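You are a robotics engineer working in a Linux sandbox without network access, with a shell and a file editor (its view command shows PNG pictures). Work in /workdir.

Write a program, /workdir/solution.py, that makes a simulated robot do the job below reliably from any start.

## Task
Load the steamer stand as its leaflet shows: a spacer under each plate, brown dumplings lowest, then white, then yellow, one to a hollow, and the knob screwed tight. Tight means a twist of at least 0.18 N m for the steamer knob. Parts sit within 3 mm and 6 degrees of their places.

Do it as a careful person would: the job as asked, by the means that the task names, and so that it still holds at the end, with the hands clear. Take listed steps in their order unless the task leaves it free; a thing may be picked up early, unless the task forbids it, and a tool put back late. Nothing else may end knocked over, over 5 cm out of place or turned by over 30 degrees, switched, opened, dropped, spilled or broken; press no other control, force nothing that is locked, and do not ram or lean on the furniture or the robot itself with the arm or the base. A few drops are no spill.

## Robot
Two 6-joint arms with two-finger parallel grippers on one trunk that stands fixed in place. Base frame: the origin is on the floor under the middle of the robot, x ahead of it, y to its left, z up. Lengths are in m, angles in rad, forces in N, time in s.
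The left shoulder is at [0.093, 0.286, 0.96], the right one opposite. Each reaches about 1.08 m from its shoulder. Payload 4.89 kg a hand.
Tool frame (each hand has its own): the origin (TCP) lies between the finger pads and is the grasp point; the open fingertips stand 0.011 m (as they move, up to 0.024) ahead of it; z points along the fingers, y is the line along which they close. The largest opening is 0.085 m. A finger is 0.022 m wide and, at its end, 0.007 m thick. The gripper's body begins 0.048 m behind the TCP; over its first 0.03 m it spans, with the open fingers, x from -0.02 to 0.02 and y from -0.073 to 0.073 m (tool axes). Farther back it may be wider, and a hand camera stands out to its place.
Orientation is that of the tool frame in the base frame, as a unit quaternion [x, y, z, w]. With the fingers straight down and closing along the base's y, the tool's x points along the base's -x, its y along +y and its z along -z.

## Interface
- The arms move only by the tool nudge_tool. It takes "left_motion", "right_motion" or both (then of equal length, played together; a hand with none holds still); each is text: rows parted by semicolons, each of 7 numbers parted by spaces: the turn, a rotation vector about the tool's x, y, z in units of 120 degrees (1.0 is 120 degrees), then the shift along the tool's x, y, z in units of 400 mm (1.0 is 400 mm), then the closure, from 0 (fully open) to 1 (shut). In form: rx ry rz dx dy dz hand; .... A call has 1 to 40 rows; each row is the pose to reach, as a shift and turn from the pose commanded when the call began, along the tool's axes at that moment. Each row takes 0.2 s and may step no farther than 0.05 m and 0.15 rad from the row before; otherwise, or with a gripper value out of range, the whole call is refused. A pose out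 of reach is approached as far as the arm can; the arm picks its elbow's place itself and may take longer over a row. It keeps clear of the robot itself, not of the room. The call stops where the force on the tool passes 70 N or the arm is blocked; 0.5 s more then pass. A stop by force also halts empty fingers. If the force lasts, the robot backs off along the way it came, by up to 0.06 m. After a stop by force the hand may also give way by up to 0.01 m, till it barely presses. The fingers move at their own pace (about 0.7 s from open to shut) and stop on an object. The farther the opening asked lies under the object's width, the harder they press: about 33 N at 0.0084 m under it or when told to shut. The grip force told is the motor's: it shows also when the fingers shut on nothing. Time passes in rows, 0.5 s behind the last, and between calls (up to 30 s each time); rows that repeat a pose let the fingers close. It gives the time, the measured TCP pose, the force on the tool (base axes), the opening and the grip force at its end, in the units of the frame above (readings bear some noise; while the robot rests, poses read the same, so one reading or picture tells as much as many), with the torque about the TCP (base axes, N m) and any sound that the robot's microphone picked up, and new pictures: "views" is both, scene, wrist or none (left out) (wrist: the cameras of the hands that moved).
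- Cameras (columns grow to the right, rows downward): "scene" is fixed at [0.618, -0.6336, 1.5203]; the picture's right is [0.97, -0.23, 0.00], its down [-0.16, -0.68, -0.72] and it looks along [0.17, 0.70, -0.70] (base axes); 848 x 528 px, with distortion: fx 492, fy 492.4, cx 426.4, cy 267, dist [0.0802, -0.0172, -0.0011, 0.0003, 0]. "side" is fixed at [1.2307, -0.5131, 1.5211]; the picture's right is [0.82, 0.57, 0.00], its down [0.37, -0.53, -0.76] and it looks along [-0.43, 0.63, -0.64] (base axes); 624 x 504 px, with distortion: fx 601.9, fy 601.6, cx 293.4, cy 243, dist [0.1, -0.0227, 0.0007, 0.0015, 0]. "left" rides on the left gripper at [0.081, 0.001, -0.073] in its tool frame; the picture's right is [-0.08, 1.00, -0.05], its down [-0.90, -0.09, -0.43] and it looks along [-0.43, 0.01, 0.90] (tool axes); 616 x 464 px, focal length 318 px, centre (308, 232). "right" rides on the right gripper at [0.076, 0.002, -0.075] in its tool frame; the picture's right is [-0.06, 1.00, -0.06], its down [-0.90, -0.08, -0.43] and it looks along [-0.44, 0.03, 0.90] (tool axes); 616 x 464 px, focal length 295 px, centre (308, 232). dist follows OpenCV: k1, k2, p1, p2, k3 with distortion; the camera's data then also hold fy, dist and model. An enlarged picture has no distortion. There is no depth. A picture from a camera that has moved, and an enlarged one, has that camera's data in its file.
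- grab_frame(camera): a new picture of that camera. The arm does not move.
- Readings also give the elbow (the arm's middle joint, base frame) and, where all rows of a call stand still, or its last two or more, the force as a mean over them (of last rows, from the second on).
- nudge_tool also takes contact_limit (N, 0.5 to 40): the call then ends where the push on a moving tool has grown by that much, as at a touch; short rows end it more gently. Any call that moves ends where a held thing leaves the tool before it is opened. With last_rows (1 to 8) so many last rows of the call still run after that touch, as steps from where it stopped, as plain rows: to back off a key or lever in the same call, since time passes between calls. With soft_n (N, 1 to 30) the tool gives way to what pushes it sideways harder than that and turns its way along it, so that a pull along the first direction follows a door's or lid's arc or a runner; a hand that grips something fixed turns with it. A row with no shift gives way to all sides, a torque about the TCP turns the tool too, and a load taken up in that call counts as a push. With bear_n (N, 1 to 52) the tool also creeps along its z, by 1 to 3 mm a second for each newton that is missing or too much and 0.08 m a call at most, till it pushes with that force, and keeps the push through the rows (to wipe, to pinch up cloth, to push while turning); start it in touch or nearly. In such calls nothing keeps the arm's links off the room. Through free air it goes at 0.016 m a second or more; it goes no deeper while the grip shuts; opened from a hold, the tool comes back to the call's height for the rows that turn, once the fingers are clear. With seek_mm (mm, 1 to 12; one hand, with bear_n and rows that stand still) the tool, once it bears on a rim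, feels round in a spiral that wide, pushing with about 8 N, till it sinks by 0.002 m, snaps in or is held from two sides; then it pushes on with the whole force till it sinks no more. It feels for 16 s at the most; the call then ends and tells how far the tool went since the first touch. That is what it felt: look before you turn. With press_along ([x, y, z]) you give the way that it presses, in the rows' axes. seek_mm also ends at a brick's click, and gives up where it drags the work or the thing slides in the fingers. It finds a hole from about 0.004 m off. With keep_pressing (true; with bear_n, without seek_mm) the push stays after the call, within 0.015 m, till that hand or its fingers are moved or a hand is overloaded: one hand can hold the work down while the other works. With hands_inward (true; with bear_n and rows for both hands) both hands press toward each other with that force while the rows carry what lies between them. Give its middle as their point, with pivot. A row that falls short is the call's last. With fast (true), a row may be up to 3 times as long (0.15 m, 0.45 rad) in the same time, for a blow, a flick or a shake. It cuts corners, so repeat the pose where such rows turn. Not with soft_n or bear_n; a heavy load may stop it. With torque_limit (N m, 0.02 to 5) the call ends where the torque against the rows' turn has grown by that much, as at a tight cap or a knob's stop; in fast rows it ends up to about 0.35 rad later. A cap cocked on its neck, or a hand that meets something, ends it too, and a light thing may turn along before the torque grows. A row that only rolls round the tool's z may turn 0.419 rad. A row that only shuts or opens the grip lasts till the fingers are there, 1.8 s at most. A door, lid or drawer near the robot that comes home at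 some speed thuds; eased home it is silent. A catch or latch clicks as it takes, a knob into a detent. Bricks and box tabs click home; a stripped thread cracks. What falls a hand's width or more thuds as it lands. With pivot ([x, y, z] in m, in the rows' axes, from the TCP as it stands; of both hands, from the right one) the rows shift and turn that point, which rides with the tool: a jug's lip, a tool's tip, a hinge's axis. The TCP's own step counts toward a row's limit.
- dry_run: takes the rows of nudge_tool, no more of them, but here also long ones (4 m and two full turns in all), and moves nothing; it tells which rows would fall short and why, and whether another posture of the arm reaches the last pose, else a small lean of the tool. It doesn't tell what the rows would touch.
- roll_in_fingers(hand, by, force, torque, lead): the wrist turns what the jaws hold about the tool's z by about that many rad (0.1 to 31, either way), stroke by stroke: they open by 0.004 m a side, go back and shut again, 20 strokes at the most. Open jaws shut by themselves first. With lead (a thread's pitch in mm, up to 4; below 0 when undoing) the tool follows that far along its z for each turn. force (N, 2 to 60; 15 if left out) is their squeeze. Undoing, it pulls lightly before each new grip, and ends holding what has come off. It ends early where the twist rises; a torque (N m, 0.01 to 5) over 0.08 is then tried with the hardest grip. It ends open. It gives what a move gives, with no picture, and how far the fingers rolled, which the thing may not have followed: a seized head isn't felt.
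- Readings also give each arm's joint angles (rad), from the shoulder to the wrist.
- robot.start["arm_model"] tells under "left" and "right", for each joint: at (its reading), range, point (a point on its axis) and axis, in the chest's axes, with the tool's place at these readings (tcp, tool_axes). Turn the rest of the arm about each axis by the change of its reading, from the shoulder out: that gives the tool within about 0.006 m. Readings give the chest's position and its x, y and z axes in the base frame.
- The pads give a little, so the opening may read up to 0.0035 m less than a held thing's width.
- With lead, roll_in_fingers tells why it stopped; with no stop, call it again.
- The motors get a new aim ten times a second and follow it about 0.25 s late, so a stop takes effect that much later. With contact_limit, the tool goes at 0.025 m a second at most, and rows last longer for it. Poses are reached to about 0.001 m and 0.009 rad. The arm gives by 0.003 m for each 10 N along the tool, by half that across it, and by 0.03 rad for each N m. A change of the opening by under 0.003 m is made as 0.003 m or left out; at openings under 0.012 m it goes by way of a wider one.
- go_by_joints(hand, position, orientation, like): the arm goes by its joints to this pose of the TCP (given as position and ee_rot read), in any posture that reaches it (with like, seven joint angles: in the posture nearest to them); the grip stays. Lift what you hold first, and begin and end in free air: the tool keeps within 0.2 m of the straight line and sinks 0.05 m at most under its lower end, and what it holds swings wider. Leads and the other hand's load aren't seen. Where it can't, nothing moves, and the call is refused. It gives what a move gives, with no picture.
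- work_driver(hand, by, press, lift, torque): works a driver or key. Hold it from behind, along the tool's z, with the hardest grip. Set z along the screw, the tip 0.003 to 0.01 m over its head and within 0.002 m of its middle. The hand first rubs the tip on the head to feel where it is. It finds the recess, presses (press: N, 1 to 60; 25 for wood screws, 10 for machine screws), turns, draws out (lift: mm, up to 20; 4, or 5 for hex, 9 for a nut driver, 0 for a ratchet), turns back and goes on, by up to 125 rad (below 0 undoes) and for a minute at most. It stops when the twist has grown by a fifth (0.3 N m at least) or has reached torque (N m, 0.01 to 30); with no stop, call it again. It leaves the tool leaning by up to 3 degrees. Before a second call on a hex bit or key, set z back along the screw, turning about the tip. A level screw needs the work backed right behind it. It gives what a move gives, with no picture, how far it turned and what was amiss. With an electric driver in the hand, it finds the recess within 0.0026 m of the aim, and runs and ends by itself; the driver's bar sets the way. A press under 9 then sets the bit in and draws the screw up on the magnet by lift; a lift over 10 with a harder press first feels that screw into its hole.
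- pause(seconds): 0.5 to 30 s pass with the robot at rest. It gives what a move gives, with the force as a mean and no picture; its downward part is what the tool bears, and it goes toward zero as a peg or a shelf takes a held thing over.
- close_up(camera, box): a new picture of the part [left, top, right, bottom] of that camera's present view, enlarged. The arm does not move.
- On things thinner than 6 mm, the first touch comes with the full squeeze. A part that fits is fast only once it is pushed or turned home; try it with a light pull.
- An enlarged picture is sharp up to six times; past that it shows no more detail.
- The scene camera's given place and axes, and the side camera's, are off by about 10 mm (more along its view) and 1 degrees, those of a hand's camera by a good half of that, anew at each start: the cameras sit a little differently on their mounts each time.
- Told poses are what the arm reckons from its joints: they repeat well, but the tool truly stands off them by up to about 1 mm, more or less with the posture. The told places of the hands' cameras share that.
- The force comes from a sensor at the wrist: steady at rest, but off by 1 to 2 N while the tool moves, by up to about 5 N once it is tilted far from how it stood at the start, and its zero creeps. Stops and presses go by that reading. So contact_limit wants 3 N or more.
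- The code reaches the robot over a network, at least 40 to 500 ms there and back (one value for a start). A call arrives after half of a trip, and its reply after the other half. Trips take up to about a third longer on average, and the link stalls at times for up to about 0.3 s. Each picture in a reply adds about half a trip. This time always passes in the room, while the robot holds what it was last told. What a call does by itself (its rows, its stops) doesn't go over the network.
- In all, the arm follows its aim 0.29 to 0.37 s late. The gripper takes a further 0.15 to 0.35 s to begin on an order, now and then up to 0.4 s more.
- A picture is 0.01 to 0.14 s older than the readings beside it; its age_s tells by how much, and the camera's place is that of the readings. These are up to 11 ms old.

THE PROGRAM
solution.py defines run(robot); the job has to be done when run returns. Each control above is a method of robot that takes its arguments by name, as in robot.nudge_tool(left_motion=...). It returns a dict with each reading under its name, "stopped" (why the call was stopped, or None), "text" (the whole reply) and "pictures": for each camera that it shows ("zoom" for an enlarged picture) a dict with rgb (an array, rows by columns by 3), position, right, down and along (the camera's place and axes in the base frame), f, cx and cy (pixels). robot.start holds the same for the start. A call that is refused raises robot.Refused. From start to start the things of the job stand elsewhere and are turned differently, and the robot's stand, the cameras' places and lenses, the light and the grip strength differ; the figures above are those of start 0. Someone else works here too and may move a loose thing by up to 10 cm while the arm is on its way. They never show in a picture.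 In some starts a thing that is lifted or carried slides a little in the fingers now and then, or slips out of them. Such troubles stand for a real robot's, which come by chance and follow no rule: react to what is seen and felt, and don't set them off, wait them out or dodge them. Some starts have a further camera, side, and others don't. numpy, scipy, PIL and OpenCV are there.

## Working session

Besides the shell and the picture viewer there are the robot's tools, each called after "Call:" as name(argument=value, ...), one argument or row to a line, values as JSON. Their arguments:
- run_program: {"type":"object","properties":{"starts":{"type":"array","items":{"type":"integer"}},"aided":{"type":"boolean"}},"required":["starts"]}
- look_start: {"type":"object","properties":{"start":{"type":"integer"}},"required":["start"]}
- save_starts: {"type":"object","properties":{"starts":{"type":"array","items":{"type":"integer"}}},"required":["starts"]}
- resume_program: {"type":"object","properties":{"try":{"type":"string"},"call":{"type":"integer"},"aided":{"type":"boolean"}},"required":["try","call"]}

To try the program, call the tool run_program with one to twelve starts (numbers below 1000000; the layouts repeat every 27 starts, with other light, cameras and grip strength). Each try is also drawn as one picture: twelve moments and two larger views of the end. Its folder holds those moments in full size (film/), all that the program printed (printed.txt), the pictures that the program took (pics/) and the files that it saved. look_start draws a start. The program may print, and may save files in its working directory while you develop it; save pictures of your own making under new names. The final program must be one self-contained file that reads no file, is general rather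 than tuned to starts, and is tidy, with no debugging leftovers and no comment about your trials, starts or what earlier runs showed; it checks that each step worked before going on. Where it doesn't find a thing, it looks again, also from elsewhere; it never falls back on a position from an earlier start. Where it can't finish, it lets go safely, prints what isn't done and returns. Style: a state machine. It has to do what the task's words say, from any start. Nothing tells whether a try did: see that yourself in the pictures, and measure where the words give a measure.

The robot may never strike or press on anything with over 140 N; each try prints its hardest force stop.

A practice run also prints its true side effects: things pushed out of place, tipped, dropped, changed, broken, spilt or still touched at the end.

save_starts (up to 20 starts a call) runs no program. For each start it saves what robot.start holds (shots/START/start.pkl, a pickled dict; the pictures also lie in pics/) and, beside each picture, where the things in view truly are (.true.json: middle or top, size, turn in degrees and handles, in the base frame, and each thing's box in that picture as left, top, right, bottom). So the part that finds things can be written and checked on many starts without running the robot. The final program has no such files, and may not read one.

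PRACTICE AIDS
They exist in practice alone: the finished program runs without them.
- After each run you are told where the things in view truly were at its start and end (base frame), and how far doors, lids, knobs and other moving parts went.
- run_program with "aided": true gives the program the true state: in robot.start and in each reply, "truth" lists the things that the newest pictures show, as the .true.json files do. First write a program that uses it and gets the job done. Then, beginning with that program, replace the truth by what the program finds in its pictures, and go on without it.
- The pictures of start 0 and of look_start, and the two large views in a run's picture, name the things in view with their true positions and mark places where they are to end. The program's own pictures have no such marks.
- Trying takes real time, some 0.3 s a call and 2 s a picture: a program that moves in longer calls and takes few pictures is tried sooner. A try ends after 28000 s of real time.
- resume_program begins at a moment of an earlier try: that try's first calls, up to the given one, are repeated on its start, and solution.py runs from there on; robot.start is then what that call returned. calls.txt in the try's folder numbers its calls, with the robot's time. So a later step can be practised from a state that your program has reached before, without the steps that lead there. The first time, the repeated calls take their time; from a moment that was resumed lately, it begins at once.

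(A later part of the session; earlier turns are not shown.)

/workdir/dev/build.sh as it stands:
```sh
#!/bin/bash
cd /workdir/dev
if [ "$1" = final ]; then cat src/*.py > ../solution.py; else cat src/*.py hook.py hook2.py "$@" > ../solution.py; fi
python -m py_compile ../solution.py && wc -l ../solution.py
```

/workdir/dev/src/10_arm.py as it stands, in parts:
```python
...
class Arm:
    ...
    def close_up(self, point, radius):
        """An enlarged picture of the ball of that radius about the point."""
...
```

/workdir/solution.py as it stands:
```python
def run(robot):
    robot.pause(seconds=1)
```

Call:
resume_program(
  try="023_start17",
  call=246,
  aided=true,
)

```text
start 17: the program ran to its end; ended at 394 s after 1 calls; force stops 0; side effects: the hand isn't clear of ds stand; ds knob went on too early; picture: runs/026_start17/film.png
truly, at the start (base frame, m): steamer stand middle [0.853, 0.047, 0.852], turned -168.0 degrees; spacer tube middle [0.674, -0.265, 0.763], turned -105.0 degrees; steamer plate middle [0.719, 0.25, 0.766], turned -54.0 degrees; jaggery dumpling middle [0.805, -0.122, 0.765], turned -112.0 degrees; jaggery dumpling middle [0.774, -0.313, 0.766], turned -29.0 degrees; jaggery dumpling middle [0.841, -0.254, 0.765], turned 51.0 degrees; jaggery dumpling middle [0.908, -0.276, 0.765], turned 177.0 degrees; spacer tube middle [0.98, -0.061, 0.763], turned -9.0 degrees; steamer plate middle [0.715, 0.444, 0.766], turned -44.0 degrees; rice dumpling middle [0.853, -0.109, 0.77], turned 57.0 degrees; rice dumpling middle [0.881, -0.317, 0.77], turned 149.0 degrees; rice dumpling middle [0.775, -0.246, 0.77], turned 0.0 degrees; rice dumpling middle [0.9, -0.17, 0.77], turned 91.0 degrees; spacer tube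 middle [0.672, -0.176, 0.763], turned -17.0 degrees; steamer plate middle [0.908, 0.339, 0.766], turned -27.0 degrees; saffron dumpling middle [0.781, -0.188, 0.773], turned -70.0 degrees
truly, at the end (base frame, m): steamer stand middle [0.755, 0.044, 0.852], turned -167.0 degrees; spacer tube middle [0.756, 0.044, 0.776], turned -82.0 degrees; steamer plate middle [0.719, 0.25, 0.766], turned -54.0 degrees; jaggery dumpling middle [0.763, -0.002, 0.804], turned -72.0 degrees; jaggery dumpling middle [0.801, 0.052, 0.804], turned 27.0 degrees; jaggery dumpling middle [0.708, 0.036, 0.804], turned 105.0 degrees; jaggery dumpling middle [0.748, 0.09, 0.804], turned 142.0 degrees; spacer tube middle [0.98, -0.061, 0.763], turned -9.0 degrees; steamer plate middle [0.755, 0.044, 0.805], turned -80.0 degrees; rice dumpling middle [0.853, -0.109, 0.77], turned 57.0 degrees; rice dumpling middle [0.881, -0.317, 0.77], turned 149.0 degrees; rice dumpling middle [0.775, -0.246, 0.77], turned 0.0 degrees; rice dumpling middle [0.9, -0.17, 0.77], turned 91.0 degrees; spacer tube middle [0.672, -0.176, 0.763], turned -17.0 degrees; steamer plate middle [0.908, 0.339, 0.766], turned -27.0 degrees; saffron dumpling middle [0.781, -0.188, 0.773], turned -70.0 degrees
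```

Call:
resume_program(
  try="023_start17",
  call=95,
  aided=true,
)

```text
start 17: the program ran to its end; ended at 171 s after 1 calls; force stops 0; side effects: ds knob went on too early; picture: runs/027_start17/film.png
truly, at the start (base frame, m): steamer stand middle [0.853, 0.047, 0.852], turned -168.0 degrees; spacer tube middle [0.674, -0.265, 0.763], turned -105.0 degrees; steamer plate middle [0.719, 0.25, 0.766], turned -54.0 degrees; jaggery dumpling middle [0.805, -0.122, 0.765], turned -112.0 degrees; jaggery dumpling middle [0.774, -0.313, 0.766], turned -29.0 degrees; jaggery dumpling middle [0.841, -0.254, 0.765], turned 51.0 degrees; jaggery dumpling middle [0.908, -0.276, 0.765], turned 177.0 degrees; spacer tube middle [0.98, -0.061, 0.763], turned -9.0 degrees; steamer plate middle [0.715, 0.444, 0.766], turned -44.0 degrees; rice dumpling middle [0.853, -0.109, 0.77], turned 57.0 degrees; rice dumpling middle [0.881, -0.317, 0.77], turned 149.0 degrees; rice dumpling middle [0.775, -0.246, 0.77], turned 0.0 degrees; rice dumpling middle [0.9, -0.17, 0.77], turned 91.0 degrees; spacer tube middle [0.672, -0.176, 0.763], turned -17.0 degrees; steamer plate middle [0.908, 0.339, 0.766], turned -27.0 degrees; saffron dumpling middle [0.781, -0.188, 0.773], turned -70.0 degrees
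truly, at the end (base frame, m): steamer stand middle [0.755, 0.044, 0.852], turned -167.0 degrees; spacer tube middle [0.756, 0.044, 0.776], turned -82.0 degrees; steamer plate middle [0.719, 0.25, 0.766], turned -54.0 degrees; jaggery dumpling middle [0.805, -0.122, 0.765], turned -112.0 degrees; jaggery dumpling middle [0.774, -0.313, 0.766], turned -29.0 degrees; jaggery dumpling middle [0.841, -0.254, 0.765], turned 51.0 degrees; jaggery dumpling middle [0.908, -0.276, 0.765], turned 177.0 degrees; spacer tube middle [0.98, -0.061, 0.763], turned -9.0 degrees; steamer plate middle [0.715, 0.444, 0.766], turned -44.0 degrees; rice dumpling middle [0.853, -0.109, 0.77], turned 57.0 degrees; rice dumpling middle [0.881, -0.317, 0.77], turned 149.0 degrees; rice dumpling middle [0.775, -0.246, 0.77], turned 0.0 degrees; rice dumpling middle [0.9, -0.17, 0.77], turned 91.0 degrees; spacer tube middle [0.672, -0.176, 0.763], turned -17.0 degrees; steamer plate middle [0.908, 0.339, 0.766], turned -27.0 degrees; saffron dumpling middle [0.781, -0.188, 0.773], turned -70.0 degrees
```

```bash
cd /workdir/dev; ./build.sh
```

```text
1856 ../solution.py
```

Call:
run_program(
  starts=[17,4,10,11,12,13],
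  aided=true,
)

```text
start 17: the program ran to its end; ended at 1287 s after 672 calls; force stops 0; side effects: none; picture: runs/028_start17/film.png
truly, at the start (base frame, m): steamer stand middle [0.853, 0.047, 0.852], turned -168.0 degrees; spacer tube middle [0.674, -0.265, 0.763], turned -105.0 degrees; steamer plate middle [0.719, 0.25, 0.766], turned -54.0 degrees; jaggery dumpling middle [0.805, -0.122, 0.765], turned -112.0 degrees; jaggery dumpling middle [0.774, -0.313, 0.766], turned -29.0 degrees; jaggery dumpling middle [0.841, -0.254, 0.765], turned 51.0 degrees; jaggery dumpling middle [0.908, -0.276, 0.765], turned 177.0 degrees; spacer tube middle [0.98, -0.061, 0.763], turned -9.0 degrees; steamer plate middle [0.715, 0.444, 0.766], turned -44.0 degrees; rice dumpling middle [0.853, -0.109, 0.77], turned 57.0 degrees; rice dumpling middle [0.881, -0.317, 0.77], turned 149.0 degrees; rice dumpling middle [0.775, -0.246, 0.77], turned 0.0 degrees; rice dumpling middle [0.9, -0.17, 0.77], turned 91.0 degrees; spacer tube middle [0.672, -0.176, 0.763], turned -17.0 degrees; steamer plate middle [0.908, 0.339, 0.766], turned -27.0 degrees; saffron dumpling middle [0.781, -0.188, 0.773], turned -70.0 degrees
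truly, at the end (base frame, m): steamer stand middle [0.753, 0.048, 0.852], turned -171.0 degrees; steamer plate middle [0.753, 0.048, 0.863], turned -84.0 degrees; jaggery dumpling middle [0.799, 0.054, 0.804], turned -75.0 degrees; jaggery dumpling middle [0.749, 0.096, 0.804], turned 23.0 degrees; jaggery dumpling middle [0.707, 0.043, 0.804], turned 102.0 degrees; jaggery dumpling middle [0.758, 0.001, 0.804], turned -161.0 degrees; spacer tube middle [0.754, 0.048, 0.892], turned -6.0 degrees; steamer plate middle [0.753, 0.048, 0.805], turned -84.0 degrees; rice dumpling middle [0.749, 0.094, 0.867], turned 92.0 degrees; rice dumpling middle [0.801, 0.053, 0.867], turned 170.0 degrees; rice dumpling middle [0.708, 0.043, 0.867], turned 20.0 degrees; rice dumpling middle [0.757, 0.0, 0.867], turned 96.0 degrees; spacer tube middle [0.753, 0.048, 0.834], turned -8.0 degrees; steamer plate middle [0.753, 0.048, 0.921], turned -84.0 degrees; saffron dumpling middle [0.705, 0.042, 0.928], turned -50.0 degrees; saffron dumpling middle [0.799, 0.051, 0.928], turned 125.0 degrees
grasp: the knob is not in the fingers
inspect: the white dumpling is not seen in its place
inspect: the knob is not seen in its place
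left to load: 0

start 4: the program ran to its end; ended at 1508 s after 649 calls; force stops 0; side effects: none; picture: runs/028_start4/film.png
truly, at the start (base frame, m): steamer stand middle [0.794, 0.045, 0.836], turned -5.0 degrees; spacer tube middle [0.887, -0.045, 0.759], turned -166.0 degrees; steamer plate middle [0.805, 0.275, 0.762], turned 61.0 degrees; jaggery dumpling middle [0.76, -0.13, 0.762], turned -172.0 degrees; jaggery dumpling middle [0.812, -0.135, 0.762], turned -1.0 degrees; jaggery dumpling middle [0.781, -0.308, 0.762], turned 101.0 degrees; jaggery dumpling middle [0.876, -0.107, 0.762], turned 166.0 degrees; spacer tube middle [0.667, -0.024, 0.759], turned -100.0 degrees; steamer plate middle [0.804, 0.521, 0.762], turned -52.0 degrees; rice dumpling middle [0.748, -0.173, 0.766], turned -145.0 degrees; rice dumpling middle [0.819, -0.201, 0.767], turned 64.0 degrees; rice dumpling middle [0.753, -0.269, 0.766], turned -161.0 degrees; rice dumpling middle [0.883, -0.221, 0.767], turned 173.0 degrees; spacer tube middle [0.664, -0.075, 0.759], turned 96.0 degrees; steamer plate middle [1.028, 0.296, 0.762], turned -16.0 degrees; saffron dumpling middle [0.807, -0.265, 0.769], turned -122.0 degrees
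truly, at the end (base frame, m): steamer stand middle [0.755, 0.036, 0.836], turned -156.0 degrees; spacer tube middle [0.755, 0.036, 0.87], turned -43.0 degrees; steamer plate middle [0.755, 0.036, 0.845], turned -146.0 degrees; jaggery dumpling middle [0.79, 0.057, 0.794], turned 40.0 degrees; jaggery dumpling middle [0.735, 0.071, 0.794], turned -59.0 degrees; jaggery dumpling middle [0.775, 0.002, 0.795], turned 85.0 degrees; jaggery dumpling middle [0.72, 0.016, 0.795], turned -163.0 degrees; spacer tube middle [0.755, 0.036, 0.77], turned 117.0 degrees; steamer plate middle [0.755, 0.036, 0.795], turned 119.0 degrees; rice dumpling middle [0.731, 0.069, 0.849], turned 26.0 degrees; rice dumpling middle [0.723, 0.012, 0.849], turned -65.0 degrees; rice dumpling middle [0.78, 0.004, 0.849], turned 101.0 degrees; rice dumpling middle [0.787, 0.061, 0.849], turned 44.0 degrees; spacer tube middle [0.755, 0.036, 0.82], turned 22.0 degrees; steamer plate middle [0.755, 0.036, 0.895], turned -146.0 degrees; saffron dumpling middle [0.724, 0.013, 0.901], turned 109.0 degrees
grasp: the spacer is not in the fingers
carry: the brown dumpling is not in the fingers
screw: the knob does not come tight
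left to load: 0

start 10: the program ran to its end; ended at 967 s after 536 calls; force stops 0; side effects: none; picture: runs/028_start10/film.png
truly, at the start (base frame, m): steamer stand middle [0.963, -0.04, 0.845], turned 60.0 degrees; spacer tube middle [0.646, -0.406, 0.759], turned -120.0 degrees; steamer plate middle [0.727, 0.085, 0.762], turned -66.0 degrees; jaggery dumpling middle [0.815, -0.267, 0.762], turned -28.0 degrees; jaggery dumpling middle [0.77, -0.381, 0.762], turned 124.0 degrees; jaggery dumpling middle [0.93, -0.301, 0.762], turned 95.0 degrees; jaggery dumpling middle [0.751, -0.438, 0.762], turned 78.0 degrees; spacer tube middle [0.681, -0.471, 0.759], turned 37.0 degrees; steamer plate middle [0.754, 0.275, 0.762], turned -62.0 degrees; rice dumpling middle [0.776, -0.319, 0.767], turned -33.0 degrees; rice dumpling middle [0.861, -0.337, 0.767], turned 127.0 degrees; rice dumpling middle [0.903, -0.362, 0.767], turned -88.0 degrees; rice dumpling middle [0.811, -0.444, 0.767], turned -98.0 degrees; spacer tube middle [0.969, -0.198, 0.759], turned 124.0 degrees; steamer plate middle [0.949, 0.2, 0.762], turned -49.0 degrees; saffron dumpling middle [0.864, -0.273, 0.769], turned 143.0 degrees
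truly, at the end (base frame, m): steamer stand middle [0.798, -0.073, 0.845], turned 47.0 degrees; spacer tube middle [0.798, -0.073, 0.771], turned -107.0 degrees; steamer plate middle [0.798, -0.072, 0.855], turned -111.0 degrees; jaggery dumpling middle [0.782, -0.114, 0.798], turned -36.0 degrees; jaggery dumpling middle [0.756, -0.057, 0.798], turned 165.0 degrees; jaggery dumpling middle [0.84, -0.09, 0.798], turned -150.0 degrees; jaggery dumpling middle [0.815, -0.032, 0.798], turned 27.0 degrees; spacer tube middle [0.798, -0.073, 0.827], turned 65.0 degrees; steamer plate middle [0.798, -0.073, 0.799], turned -111.0 degrees; rice dumpling middle [0.815, -0.03, 0.859], turned 6.0 degrees; rice dumpling middle [0.841, -0.088, 0.859], turned 121.0 degrees; rice dumpling middle [0.783, -0.115, 0.859], turned -94.0 degrees; rice dumpling middle [0.758, -0.057, 0.859], turned -164.0 degrees; spacer tube middle [0.798, -0.073, 0.883], turned 117.0 degrees; steamer plate middle [0.798, -0.072, 0.911], turned -111.0 degrees; saffron dumpling middle [0.814, -0.032, 0.917], turned 92.0 degrees
inspect: the knob is not seen in its place
left to load: 0

start 11: the program ran to its end; ended at 2287 s after 1366 calls; force stops 0; side effects: none; picture: runs/028_start11/film.png
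truly, at the start (base frame, m): steamer stand middle [0.856, 0.005, 0.833], turned -90.0 degrees; spacer tube middle [0.712, -0.326, 0.744], turned -80.0 degrees; steamer plate middle [0.698, 0.177, 0.747], turned -59.0 degrees; jaggery dumpling middle [0.855, -0.204, 0.747], turned 178.0 degrees; jaggery dumpling middle [0.839, -0.263, 0.747], turned 36.0 degrees; jaggery dumpling middle [0.855, -0.325, 0.747], turned 171.0 degrees; jaggery dumpling middle [0.838, -0.384, 0.747], turned -175.0 degrees; spacer tube middle [0.647, -0.432, 0.744], turned 68.0 degrees; steamer plate middle [0.76, 0.399, 0.747], turned -63.0 degrees; rice dumpling middle [0.915, -0.198, 0.752], turned 41.0 degrees; rice dumpling middle [0.923, -0.275, 0.752], turned 79.0 degrees; rice dumpling middle [0.914, -0.337, 0.752], turned 154.0 degrees; rice dumpling middle [0.889, -0.385, 0.752], turned -74.0 degrees; spacer tube middle [0.713, -0.054, 0.744], turned -83.0 degrees; steamer plate middle [0.888, 0.261, 0.747], turned -51.0 degrees; saffron dumpling middle [0.966, -0.212, 0.754], turned -174.0 degrees
truly, at the end (base frame, m): steamer stand middle [0.801, -0.03, 0.833], turned -90.0 degrees; spacer tube middle [0.801, -0.03, 0.815], turned -62.0 degrees; steamer plate middle [0.801, -0.03, 0.786], turned -75.0 degrees; jaggery dumpling middle [0.789, 0.015, 0.785], turned 133.0 degrees; jaggery dumpling middle [0.813, -0.075, 0.785], turned 97.0 degrees; jaggery dumpling middle [0.755, -0.043, 0.785], turned -145.0 degrees; jaggery dumpling middle [0.846, -0.019, 0.785], turned 109.0 degrees; spacer tube middle [0.801, -0.03, 0.757], turned 94.0 degrees; steamer plate middle [0.801, -0.03, 0.844], turned -75.0 degrees; rice dumpling middle [0.813, -0.074, 0.848], turned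 70.0 degrees; rice dumpling middle [0.757, -0.044, 0.848], turned 96.0 degrees; rice dumpling middle [0.845, -0.018, 0.848], turned -117.0 degrees; rice dumpling middle [0.789, 0.015, 0.848], turned -58.0 degrees; spacer tube middle [0.801, -0.03, 0.873], turned -92.0 degrees; steamer plate middle [0.801, -0.03, 0.902], turned -75.0 degrees; saffron dumpling middle [0.813, -0.076, 0.909], turned -69.0 degrees
carry: the yellow dumpling is not in the fingers
carry: the yellow dumpling is not in the fingers
grasp: the yellow dumpling is not seen in the fingers
grasp: the yellow dumpling is not seen in the fingers
carry: the yellow dumpling is not in the fingers
left to load: 2

start 12: the program ran to its end; ended at 1451 s after 538 calls; force stops 0; side effects: none; picture: runs/028_start12/film.png
truly, at the start (base frame, m): steamer stand middle [0.941, 0.113, 0.827], turned 139.0 degrees; spacer tube middle [0.642, -0.039, 0.749], turned -57.0 degrees; steamer plate middle [0.728, 0.141, 0.752], turned -16.0 degrees; jaggery dumpling middle [0.748, -0.315, 0.752], turned -70.0 degrees; jaggery dumpling middle [0.679, -0.25, 0.752], turned 93.0 degrees; jaggery dumpling middle [0.66, -0.201, 0.752], turned 33.0 degrees; jaggery dumpling middle [0.727, -0.25, 0.752], turned -20.0 degrees; spacer tube middle [0.895, -0.471, 0.749], turned 174.0 degrees; steamer plate middle [0.749, 0.38, 0.752], turned -29.0 degrees; rice dumpling middle [0.787, -0.235, 0.756], turned 138.0 degrees; rice dumpling middle [0.707, -0.372, 0.756], turned -136.0 degrees; rice dumpling middle [0.691, -0.308, 0.756], turned 97.0 degrees; rice dumpling middle [0.81, -0.307, 0.756], turned -4.0 degrees; spacer tube middle [0.664, 0.042, 0.749], turned -157.0 degrees; steamer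 plate middle [1.035, 0.308, 0.752], turned -74.0 degrees; saffron dumpling middle [0.742, -0.197, 0.759], turned 24.0 degrees
truly, at the end (base frame, m): steamer stand middle [0.802, -0.025, 0.827], turned -90.0 degrees; spacer tube middle [0.803, -0.025, 0.76], turned 99.0 degrees; steamer plate middle [0.802, -0.024, 0.836], turned 84.0 degrees; jaggery dumpling middle [0.804, 0.016, 0.784], turned 63.0 degrees; jaggery dumpling middle [0.761, -0.022, 0.784], turned -29.0 degrees; jaggery dumpling middle [0.843, -0.027, 0.784], turned 151.0 degrees; jaggery dumpling middle [0.8, -0.065, 0.784], turned 173.0 degrees; spacer tube middle [0.802, -0.025, 0.861], turned -6.0 degrees; steamer plate middle [0.802, -0.024, 0.785], turned 85.0 degrees; rice dumpling middle [0.799, -0.065, 0.839], turned 13.0 degrees; rice dumpling middle [0.844, -0.028, 0.839], turned 26.0 degrees; rice dumpling middle [0.762, -0.021, 0.839], turned -119.0 degrees; rice dumpling middle [0.805, 0.016, 0.839], turned 125.0 degrees; spacer tube middle [0.802, -0.025, 0.811], turned -13.0 degrees; steamer plate middle [0.802, -0.025, 0.887], turned 83.0 degrees; saffron dumpling middle [0.762, -0.02, 0.892], turned -145.0 degrees
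screw: the knob does not come tight
left to load: 0

start 13: the program ran to its end; ended at 1037 s after 567 calls; force stops 0; side effects: none; picture: runs/028_start13/film.png
truly, at the start (base frame, m): steamer stand middle [0.947, -0.03, 0.838], turned -98.0 degrees; spacer tube middle [0.932, -0.298, 0.75], turned 178.0 degrees; steamer plate middle [0.701, 0.197, 0.754], turned -51.0 degrees; jaggery dumpling middle [0.857, -0.243, 0.753], turned 30.0 degrees; jaggery dumpling middle [0.812, -0.388, 0.753], turned -115.0 degrees; jaggery dumpling middle [0.854, -0.188, 0.753], turned 138.0 degrees; jaggery dumpling middle [0.746, -0.398, 0.753], turned 5.0 degrees; spacer tube middle [0.634, 0.03, 0.75], turned -170.0 degrees; steamer plate middle [0.912, 0.448, 0.754], turned 13.0 degrees; rice dumpling middle [0.866, -0.379, 0.758], turned 165.0 degrees; rice dumpling middle [0.789, -0.2, 0.758], turned -74.0 degrees; rice dumpling middle [0.79, -0.326, 0.758], turned 93.0 degrees; rice dumpling middle [0.729, -0.345, 0.758], turned -54.0 degrees; spacer tube middle [0.601, -0.339, 0.75], turned -178.0 degrees; steamer plate middle [0.946, 0.198, 0.754], turned -77.0 degrees; saffron dumpling middle [0.728, -0.276, 0.761], turned -149.0 degrees
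truly, at the end (base frame, m): steamer stand middle [0.803, -0.02, 0.838], turned -164.0 degrees; spacer tube middle [0.803, -0.02, 0.878], turned 119.0 degrees; steamer plate middle [0.803, -0.02, 0.792], turned -125.0 degrees; jaggery dumpling middle [0.776, -0.059, 0.791], turned -6.0 degrees; jaggery dumpling middle [0.83, 0.016, 0.791], turned -180.0 degrees; jaggery dumpling middle [0.841, -0.048, 0.791], turned 57.0 degrees; jaggery dumpling middle [0.765, 0.005, 0.791], turned -45.0 degrees; spacer tube middle [0.804, -0.02, 0.82], turned 116.0 degrees; steamer plate middle [0.804, -0.02, 0.849], turned -125.0 degrees; rice dumpling middle [0.841, -0.049, 0.853], turned -4.0 degrees; rice dumpling middle [0.83, 0.016, 0.853], turned 86.0 degrees; rice dumpling middle [0.766, 0.006, 0.853], turned 43.0 degrees; rice dumpling middle [0.778, -0.058, 0.853], turned -133.0 degrees; spacer tube middle [0.803, -0.02, 0.763], turned 152.0 degrees; steamer plate middle [0.804, -0.02, 0.906], turned -125.0 degrees; saffron dumpling middle [0.842, -0.046, 0.913], turned 160.0 degrees
inspect: the knob is not seen in its place
left to load: 0
```

```bash
cd /workdir/runs; for s in 4 12 10 13 17; do echo == $s; n=$(grep -n "^SCREW" 028_start$s/log.txt | head -1 | cut -d: -f1); sed -n "$((n-6)),$((n+14))p" 028_start$s/log.txt | cut -c1-200 | grep -vE "stand\+.*q=0.[12]"; done
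```

```text
== 4
  fit290 knob q=0.80 at [0.77   0.0154 0.9499] moved [ 0.1 -0.2 -0.3] tilt 0.3 
  fit291 stand+18 q=0.69 at [0.7694 0.0156 0.8365] moved [-0.1 -0.4  0. ] tilt 0.0 truth: d=[0.4 0.6 0.5] tilt=0
   gap 29.7 squeeze 36.1 force [-0.1, -0.5, 0.5] att [15.8 -0.   0.2]
THREAD  #604 t=921.6
   #605 nudge_tool t=926.0: stopped in row 12 (right hand): the force on the tool changed by as much as was asked
   #606 nudge_tool t=943.3: the right tool went since the first touch: [-0.0005, 0.0025, -0.0001]
SCREW  #606 t=943.3
   #607 roll_in_fingers t=1010.1: fingers rolled: 18.151 | strokes: 7
   #608 roll_in_fingers t=1073.8: fingers rolled: 15.708 | strokes: 6
   #609 roll_in_fingers t=1136.8: fingers rolled: 10.891 | strokes: 6
   #610 roll_in_fingers t=1215.9: fingers rolled: 9.146 | strokes: 10
   #611 roll_in_fingers t=1293.8: fingers rolled: 9.948 | strokes: 10
   #612 roll_in_fingers t=1373.8: fingers rolled: 8.849 | strokes: 10
   #613 roll_in_fingers t=1452.0: fingers rolled: 9.495 | strokes: 10
  !! Setback('the knob does not come tight')
RECOVER  #613 t=1452.0
SURVEY  #615 t=1458.4
  fit292 stand+18 q=0.56 at [0.755  0.0364 0.8365] moved [-14.5  20.8   0. ] tilt 0.0 truth: d=[-0.   0.4  0.5] tilt=0
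  fit295 yellow q=0.64 at [0.7877 0.0611 0.9009] moved [-0.8  2.3  0. ] tilt 0.0 
== 12
  fit229 knob q=0.80 at [ 0.8023 -0.0306  0.9406] moved [ 0.1 -0.   0. ] tilt 0.6 
  fit230 stand+18 q=0.60 at [ 0.8017 -0.0307  0.8267] moved [ 0.1 -0.1 -0. ] tilt 0.2 truth: d=[ 0.7  0.3 -0.3] tilt=0
   gap 29.5 squeeze 33.2 force [-1.3, -0.8, -0.4] att [19.6  0.2  0.1]
THREAD  #493 t=872.5
   #494 nudge_tool t=875.2: stopped in row 9 (right hand): the force on the tool changed by as much as was asked
   #495 nudge_tool t=893.2: the right tool went since the first touch: [-0.0017, 0.0, 0.0]
SCREW  #495 t=893.2
   #496 roll_in_fingers t=958.1: fingers rolled: 18.326 | strokes: 7
   #497 roll_in_fingers t=1021.2: fingers rolled: 15.708 | strokes: 6
   #498 roll_in_fingers t=1086.0: fingers rolled: 7.418 | strokes: 7
   #499 roll_in_fingers t=1156.2: fingers rolled: 17.802 | strokes: 7
   #500 roll_in_fingers t=1221.5: fingers rolled: 7.295 | strokes: 7
   #501 roll_in_fingers t=1302.9: fingers rolled: 9.39 | strokes: 10
   #502 roll_in_fingers t=1381.9: fingers rolled: 9.512 | strokes: 10
  !! Setback('the knob does not come tight')
RECOVER  #502 t=1381.9
SURVEY  #504 t=1388.8
  fit231 stand+18 q=0.48 at [ 0.8022 -0.0243  0.8267] moved [ 0.5  6.4 -0. ] tilt 0.3 truth: d=[ 0.2  0.7 -0.3] tilt=0
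  fit234 yellow q=0.67 at [0.8046 0.016  0.8918] moved [-2.  -0.2 -0. ] tilt 0.5 
== 10
  fit228 knob q=0.74 at [ 0.8013 -0.0744  0.971 ] moved [-0.3 -0.3  0.4] tilt 0.2 
  fit229 stand+18 q=0.52 at [ 0.8016 -0.0746  0.8445] moved [-0.  -0.2 -0. ] tilt 0.1 truth: d=[ 0.6  0.4 -0.5] tilt=0
   gap 32.9 squeeze 30.2 force [0.1, -2.1, -0.5] att [18.9 -0.1 -0.1]
THREAD  #490 t=695.0
   #491 nudge_tool t=698.3: stopped in row 12 (right hand): the force on the tool changed by as much as was asked
   #492 nudge_tool t=715.8: the right tool went since the first touch: [-0.0024, 0.0023, 0.0]
SCREW  #492 t=715.8
   #493 roll_in_fingers t=781.6: fingers rolled: 18.326 | strokes: 7
   #494 roll_in_fingers t=849.1: fingers rolled: 15.708 | strokes: 6
   #495 roll_in_fingers t=897.6: fingers rolled: 6.859 | strokes: 5 | stopped: the twist at the wrist rose to the torque asked for
   #496 roll_in_fingers t=910.3: fingers rolled: 0.0 | strokes: 2 | stopped: the twist at the wrist rose to the torque asked for
RELEASE  #496 t=910.3
INSPECT  #498 t=912.6
  fit230 knob q=0.67 at [ 0.7982 -0.0726  0.945 ] moved [-3.4  2.1 -0. ] tilt 0.2 
  !! Setback('the knob is not seen in its place')
RECOVER  #500 t=912.6
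SURVEY  #502 t=918.7
  fit231 stand+18 q=0.56 at [ 0.7983 -0.072   0.8445] moved [-3.3  2.6 -0. ] tilt 0.2 truth: d=[ 0.3  1.  -0.5] tilt=0
  fit234 yellow q=0.58 at [ 0.8142 -0.0323  0.9164] moved [-0.4 -2.3 -0. ] tilt 0.3 truth: d=[ 0.2 -0.3 -0.6] tilt=0
== 13
  fit244 knob q=0.71 at [ 0.7991 -0.0296  0.9695] moved [-0.5 -0.1  1.4] tilt 0.7 
  fit245 stand+18 q=0.39 at [ 0.8005 -0.03    0.8385] moved [ 0.5 -0.1 -0. ] tilt 0.2 truth: d=[ 0.5 -0.   0.5] tilt=0
   gap 33.5 squeeze 41.3 force [-0.1, -0.9, 0.1] att [19.9  0.1 -0.1]
THREAD  #512 t=735.1
   #513 nudge_tool t=738.2: stopped in row 12 (right hand): the force on the tool changed by as much as was asked
   #514 nudge_tool t=755.5: the right tool went since the first touch: [-0.002, 0.0009, 0.0008]
SCREW  #514 t=755.5
   #515 roll_in_fingers t=824.0: fingers rolled: 18.326 | strokes: 7
   #516 roll_in_fingers t=889.3: fingers rolled: 15.708 | strokes: 6
   #517 roll_in_fingers t=915.9: fingers rolled: 1.606 | strokes: 3 | stopped: the twist at the wrist rose to the torque asked for
   #518 roll_in_fingers t=928.4: fingers rolled: 0.0 | strokes: 2 | stopped: the twist at the wrist rose to the torque asked for
RELEASE  #518 t=928.4
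INSPECT  #520 t=930.9
  fit246 knob q=0.35 at [ 0.8043 -0.028   0.9417] moved [ 3.8  2.1 -0. ] tilt 0.4 
  !! Setback('the knob is not seen in its place')
RECOVER  #522 t=930.9
SURVEY  #524 t=937.0
  fit247 stand+18 q=0.46 at [ 0.8036 -0.0203  0.8385] moved [ 3.1  9.7 -0. ] tilt 0.4 truth: d=[ 0.6 -0.3  0.5] tilt=0
  fit250 yellow q=0.55 at [0.831  0.0175 0.9124] moved [ 1.  -0.2 -0. ] tilt 0.6 
== 17
  fit287 knob q=0.81 at [0.7557 0.0452 0.9834] moved [ 0.2 -0.   0.2] tilt 0.9 
  fit288 stand+18 q=0.56 at [0.7553 0.0446 0.8521] moved [ 0.1 -0.1 -0. ] tilt 0.0 truth: d=[0.3 0.6 0.1] tilt=0
   gap 34.4 squeeze 39.2 force [-0.5, -0.7, 0.3] att [19.7  0.7  0.2]
THREAD  #593 t=947.6
   #594 nudge_tool t=951.0: stopped in row 12 (right hand): the force on the tool changed by as much as was asked
   #595 nudge_tool t=968.4: the right tool went since the first touch: [-0.0019, 0.0043, 0.0001]
SCREW  #595 t=968.4
   #596 roll_in_fingers t=1038.4: fingers rolled: 18.326 | strokes: 7
   #597 roll_in_fingers t=1104.4: fingers rolled: 15.708 | strokes: 6
   #598 roll_in_fingers t=1129.6: fingers rolled: 1.763 | strokes: 3 | stopped: the twist at the wrist rose to the torque asked for
   #599 roll_in_fingers t=1142.8: fingers rolled: 0.0 | strokes: 2 | stopped: the twist at the wrist rose to the torque asked for
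RELEASE  #599 t=1142.8
INSPECT  #601 t=1145.4
  fit289 knob q=0.74 at [0.7528 0.0487 0.9571] moved [-2.5  4.  -0. ] tilt 0.0 
  !! Setback('the knob is not seen in its place')
RECOVER  #603 t=1145.4
SURVEY  #605 t=1152.2
  fit290 stand+18 q=0.56 at [0.7536 0.0482 0.8521] moved [-1.7  3.5 -0. ] tilt 0.0 truth: d=[0.6 0.2 0.1] tilt=0
  fit293 yellow q=0.71 at [0.7993 0.0513 0.9272] moved [-1.1 -1.5 -0. ] tilt 0.0 
```

```bash
cd /workdir/dev; cat tp.py; cat tape.py | head -30; python - <<'E'
import pickle
def tape(r):
    f=open('/workdir/runs/%s/tape.pkl'%r,'rb')
    while 1:
        try: yield pickle.load(f)
        except EOFError: return
for r,a,b in (('028_start12',493,503),('028_start13',512,523)):
  for n,name,kw,rep in tape(r):
    if a<=n<=b:
        print(n,name,rep.get('right_position'),rep.get('right_joint angles',[0])[-1],rep.get('right_ft_force'),rep.get('right_ft_torque'),rep.get('right_finger_gap'))
        for t in rep.get('truth') or []:
            if 'knob' in t['name']: print('    ',t)
E
```

```text
import sys
from tape import *
d,h,a,b=sys.argv[1:5]; T=read_tape(glob.glob('/workdir/runs/'+d)[0])
for n,name,kw,r in T:
    if int(a)<=n<=int(b) and h+'_position' in r: print(n,name[:5],{k:(v if 'motion' not in k else v.count(';')+1) for k,v in kw.items()},r['time_s'],r[h+'_position'],r.get(h+'_mean force',r[h+'_ft_force']),r[h+'_ft_torque'],r[h+'_finger_gap'],r[h+'_finger_force'])
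from common import *
import types,sys
def load_src(parts=None):
    m=types.ModuleType('sol'); sys.modules['sol']=m
    for f in sorted(glob.glob('/workdir/dev/src/*.py')):
        exec(compile(open(f).read(),f,'exec'),m.__dict__)
    return m
def read_tape(d):
    T=[];f=open(d+'/tape.pkl','rb')
    while True:
        try: T.append(pickle.load(f))
        except Exception: break
    files=sorted((x for x in glob.glob(d+'/pics/*.png') if not os.path.basename(x).startswith('000_')),key=lambda x:int(os.path.basename(x).split('_')[0]))
    k=0
    for n,name,kw,rep in T:
        for c,p in (rep.get('pictures') or {}).items():
            if name=='start': p['file']=f'{d}/pics/000_{c}.png'
            else:
                while k<len(files) and not files[k].endswith(f'_{c}.png'): k+=1
                p['file']=files[k] if k<len(files) else None;k+=1
    return T
def withrgb(p): return dict(p,rgb=cv2.imread(p['file'])[...,::-1])
def offline(S,d):
    """body + list of (n, Picture maker)"""
    T=read_tape(d); st=dict(T[0][3]); st['pictures']={c:withrgb(p) for c,p in st['pictures'].items()}
    body=S.Body(types.SimpleNamespace(start=st)); P={}; rd=st
    for n,name,kw,rep in T[1:]:
        if 'left_position' in rep: rd=rep
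        if rep.get('pictures') and 'camera' in kw:
            def mk(rd=rd,kw=kw,rep=rep):
493 nudge_tool [0.802, -0.0305, 0.9642] -0.019 [-1.3, -0.8, -0.4] [0.13, -0.22, 0.02] 0.0295
494 nudge_tool [0.8014, -0.0305, 0.9555] -0.012 [-0.7, -1.0, -0.3] [0.14, -0.11, 0.0] 0.0295
495 nudge_tool [0.7993, -0.0306, 0.948] -0.03 [1.1, 4.8, 7.1] [0.2, -0.12, -0.02] 0.0295
496 roll_in_fingers [0.7995, -0.0302, 0.9462] 2.599 [-1.2, -1.2, -0.5] [0.17, -0.2, 0.0] 0.0439
497 roll_in_fingers [0.7997, -0.0302, 0.9435] 2.608 [-1.9, -1.5, -0.2] [0.21, -0.3, 0.01] 0.0443
498 roll_in_fingers [0.8, -0.0288, 0.9428] 0.614 [-1.3, -0.7, -0.5] [0.09, -0.21, 0.01] 0.0443
499 roll_in_fingers [0.7994, -0.0277, 0.9414] 2.686 [-0.8, -1.2, -0.6] [0.17, -0.14, 0.01] 0.0439
500 roll_in_fingers [0.8005, -0.0283, 0.941] 0.559 [-1.1, -0.7, -0.6] [0.11, -0.18, 0.01] 0.0439
501 roll_in_fingers [0.8, -0.0253, 0.9413] 0.538 [-1.3, -1.0, -1.9] [0.14, -0.21, 0.01] 0.0439
502 roll_in_fingers [0.801, -0.0241, 0.9405] 0.625 [-1.3, -1.0, -1.0] [0.14, -0.22, 0.0] 0.0439
503 nudge_tool [0.801, -0.0241, 0.9405] 0.625 [-1.2, -0.9, -1.4] [0.14, -0.17, 0.0] 0.0392
512 nudge_tool [0.8005, -0.029, 0.9911] -0.021 [-0.1, -0.9, 0.1] [0.11, -0.02, 0.0] 0.0335
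513 nudge_tool [0.8004, -0.0303, 0.9728] -0.026 [0.9, -3.7, 0.3] [0.17, 0.05, 0.01] 0.0335
514 nudge_tool [0.7984, -0.0293, 0.9736] -0.012 [1.4, -10.4, 9.5] [-0.08, -0.16, -0.04] 0.0335
515 roll_in_fingers [0.8039, -0.0209, 0.9729] 2.616 [0.2, -1.5, 0.2] [0.21, 0.02, 0.01] 0.0491
516 roll_in_fingers [0.8036, -0.0206, 0.971] 2.621 [0.1, -1.2, 0.3] [0.18, 0.01, 0.01] 0.0505
517 roll_in_fingers [0.8038, -0.0202, 0.971] 0.935 [-0.1, -1.1, 0.2] [0.15, -0.02, 0.01] 0.0505
518 roll_in_fingers [0.8037, -0.0202, 0.9713] 0.949 [0.1, -1.0, 0.3] [0.13, 0.01, 0.0] 0.0497
519 nudge_tool [0.8037, -0.0202, 0.9713] 0.949 [0.2, -1.0, 0.4] [0.13, 0.03, 0.0] 0.0497
520 nudge_tool [0.804, -0.0203, 1.0315] 0.949 [-0.2, -1.1, 0.2] [0.15, -0.05, 0.01] 0.0497
521 close_up None 0 None None None
522 close_up None 0 None None None
523 nudge_tool [0.8039, -0.0203, 1.0313] 0.949 [-0.2, -1.0, 0.0] [0.16, -0.05, 0.0] 0.0424
```

```bash
cd /workdir; cat > solution.py <<'E'
def show(tag,r):
    print(tag,r['time_s'],r['right_position'],r['right_joint angles'][-1],r['right_ft_force'],r['right_ft_torque'],r['right_finger_gap'],r['right_finger_force'],[x[:140] for x in r['text'].split('\n') if not x.startswith(('left_','right_','time_s','chest','left joints','right joints','taken'))])
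def rows(angles,c): return '; '.join('0 0 %.5f 0 0 0 %.3f'%(a/2.0944,c) for a in angles)
def truth(robot):
    r=robot.close_up(camera='right',box=[200,200,416,362])
    print([(t['name'][:13],t['centre'],t.get('turn'),{k:v for k,v in t.items() if k not in('name','centre','turn','size','box','handles')}) for t in r['truth'] if 'knob' in t['name'] or 'stand' in t['name']])
def run(robot):
    truth(robot)
    for k in range(5):
        r=robot.roll_in_fingers(hand='right',by=31,lead=1.25); show('roll',r)
        if r['stopped']: break
    truth(robot)
    c=1-r['right_finger_gap']/0.0852
    for k in range(2):
        show('back',robot.nudge_tool(right_motion=rows([-0.3,-0.6,-0.6],c)))
        show('shut',robot.nudge_tool(right_motion=rows([0,0],1)))
        show('bear',robot.nudge_tool(right_motion=rows([0,0],1),bear_n=25,keep_pressing=True))
        show('turn',robot.nudge_tool(right_motion=rows([0.03*i for i in range(1,41)],1),bear_n=25,torque_limit=0.3))
        show('rest',robot.pause(seconds=1))
        show('open',robot.nudge_tool(right_motion=rows([0,0],c)))
        truth(robot)
E
```

```text
(no output)
```

Call:
resume_program(
  try="028_start12",
  call=495,
  aided=true,
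)

```text
start 12: the program ran to its end; ended at 1258 s after 21 calls; force stops 0; side effects: ds saffron1 is still touched; ds saffron3 is still touched; picture: runs/029_start12/film.png
truly, at the start (base frame, m): steamer stand middle [0.941, 0.113, 0.827], turned 139.0 degrees; spacer tube middle [0.642, -0.039, 0.749], turned -57.0 degrees; steamer plate middle [0.728, 0.141, 0.752], turned -16.0 degrees; jaggery dumpling middle [0.748, -0.315, 0.752], turned -70.0 degrees; jaggery dumpling middle [0.679, -0.25, 0.752], turned 93.0 degrees; jaggery dumpling middle [0.66, -0.201, 0.752], turned 33.0 degrees; jaggery dumpling middle [0.727, -0.25, 0.752], turned -20.0 degrees; spacer tube middle [0.895, -0.471, 0.749], turned 174.0 degrees; steamer plate middle [0.749, 0.38, 0.752], turned -29.0 degrees; rice dumpling middle [0.787, -0.235, 0.756], turned 138.0 degrees; rice dumpling middle [0.707, -0.372, 0.756], turned -136.0 degrees; rice dumpling middle [0.691, -0.308, 0.756], turned 97.0 degrees; rice dumpling middle [0.81, -0.307, 0.756], turned -4.0 degrees; spacer tube middle [0.664, 0.042, 0.749], turned -157.0 degrees; steamer plate middle [1.035, 0.308, 0.752], turned -74.0 degrees; saffron dumpling middle [0.742, -0.197, 0.759], turned 24.0 degrees
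truly, at the end (base frame, m): steamer stand middle [0.798, -0.03, 0.827], turned -106.0 degrees; spacer tube middle [0.799, -0.029, 0.76], turned 84.0 degrees; steamer plate middle [0.798, -0.029, 0.836], turned 69.0 degrees; jaggery dumpling middle [0.811, 0.009, 0.784], turned 47.0 degrees; jaggery dumpling middle [0.759, -0.016, 0.784], turned -44.0 degrees; jaggery dumpling middle [0.837, -0.042, 0.784], turned 135.0 degrees; jaggery dumpling middle [0.785, -0.068, 0.784], turned 157.0 degrees; spacer tube middle [0.798, -0.029, 0.861], turned -20.0 degrees; steamer plate middle [0.798, -0.029, 0.785], turned 70.0 degrees; rice dumpling middle [0.785, -0.067, 0.839], turned -2.0 degrees; rice dumpling middle [0.837, -0.044, 0.839], turned 10.0 degrees; rice dumpling middle [0.76, -0.016, 0.839], turned -133.0 degrees; rice dumpling middle [0.812, 0.008, 0.839], turned 109.0 degrees; spacer tube middle [0.798, -0.029, 0.811], turned -28.0 degrees; steamer plate middle [0.798, -0.029, 0.887], turned 69.0 degrees; saffron dumpling middle [0.761, -0.016, 0.892], turned -159.0 degrees
[('steamer stand', [0.8, -0.03, 0.827], None, {'yaw': 122.0, 'tilt': 0, 'foot_top_z': [0.738, 0.916]})]
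roll 960.0 [0.8, -0.0315, 0.9462] 2.606 [-1.1, -1.0, 0.0] [0.14, -0.2, 0.0] 0.0443 0.1 ['fingers rolled: 18.326', 'strokes: 7']
roll 1022.8 [0.8, -0.0315, 0.9438] 2.621 [-1.4, -1.6, -0.5] [0.23, -0.23, 0.0] 0.0443 0.0 ['fingers rolled: 15.708', 'strokes: 6']
roll 1095.6 [0.8008, -0.0302, 0.9429] 0.998 [-1.1, -1.5, 0.0] [0.22, -0.18, 0.02] 0.0443 0.0 ['fingers rolled: 7.819', 'strokes: 9']
roll 1164.3 [0.8, -0.0305, 0.9426] 2.567 [-0.7, -1.3, -0.6] [0.18, -0.11, 0.02] 0.0443 0.0 ['fingers rolled: 14.155', 'strokes: 7']
roll 1225.3 [0.7998, -0.0291, 0.9426] 0.644 [-1.6, -1.1, -1.0] [0.16, -0.26, 0.01] 0.0443 0.1 ['fingers rolled: 4.381', 'strokes: 7']
[('steamer stand', [0.798, -0.029, 0.827], None, {'yaw': -108.0, 'tilt': 0, 'foot_top_z': [0.738, 0.915]})]
back 1227.4 [0.7998, -0.0291, 0.9426] 0.04 [-1.8, -1.0, -0.2] [0.16, -0.28, 0.02] 0.0443 0.0 []
shut 1229.4 [0.7994, -0.0283, 0.9426] 0.042 [-2.1, 2.1, -0.3] [0.13, -0.26, 0.01] 0.0299 32.6 []
bear 1230.7 [0.7994, -0.0284, 0.9426] 0.04 [-5.5, 1.1, 18.5] [0.1, -0.13, 0.04] 0.0299 32.4 []
turn 1243.2 [0.8006, -0.0304, 0.9074] 1.061 [-1.2, -1.4, 0.0] [0.25, -0.21, -0.16] 0.0284 29.5 ['stopped in row 36 (right hand): the torque grew by the amount asked; the commanded pose is now the measured one']
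rest 1245.0 [0.8006, -0.0304, 0.9074] 1.058 [-0.8, -0.8, -0.5] [0.24, -0.25, -0.05] 0.0284 29.8 []
open 1246.8 [0.8009, -0.03, 0.9087] 1.059 [-1.1, 0.3, 2.0] [0.1, -0.23, -0.02] 0.0439 0.1 []
[('steamer stand', [0.798, -0.029, 0.827], None, {'yaw': -107.0, 'tilt': 0, 'foot_top_z': [0.738, 0.915]})]
back 1248.8 [0.8012, -0.03, 0.9109] 0.463 [-1.8, -0.9, 5.2] [0.14, -0.35, -0.06] 0.0446 0.0 []
shut 1250.8 [0.801, -0.0291, 0.9076] 0.457 [-2.1, 1.4, 1.0] [0.34, -0.06, 0.0] 0.0284 29.8 []
bear 1252.1 [0.8011, -0.0292, 0.9073] 0.457 [-4.6, 0.9, 20.6] [0.24, 0.05, 0.0] 0.0284 29.4 []
turn 1253.4 [0.8015, -0.0301, 0.9073] 0.48 [-3.4, -0.3, 2.8] [0.15, -0.26, -0.13] 0.0281 30.0 ['stopped in row 3 (right hand): the torque grew by the amount asked; the commanded pose is now the measured one']
rest 1255.3 [0.8015, -0.0301, 0.9072] 0.476 [-3.4, -0.4, 2.8] [0.12, -0.28, -0.04] 0.0281 30.0 []
open 1257.0 [0.8018, -0.0301, 0.9084] 0.476 [-1.4, -1.7, 3.8] [0.11, -0.34, 0.03] 0.0439 0.1 []
[('steamer stand', [0.798, -0.03, 0.827], None, {'yaw': -106.0, 'tilt': 0, 'foot_top_z': [0.738, 0.915]})]
```

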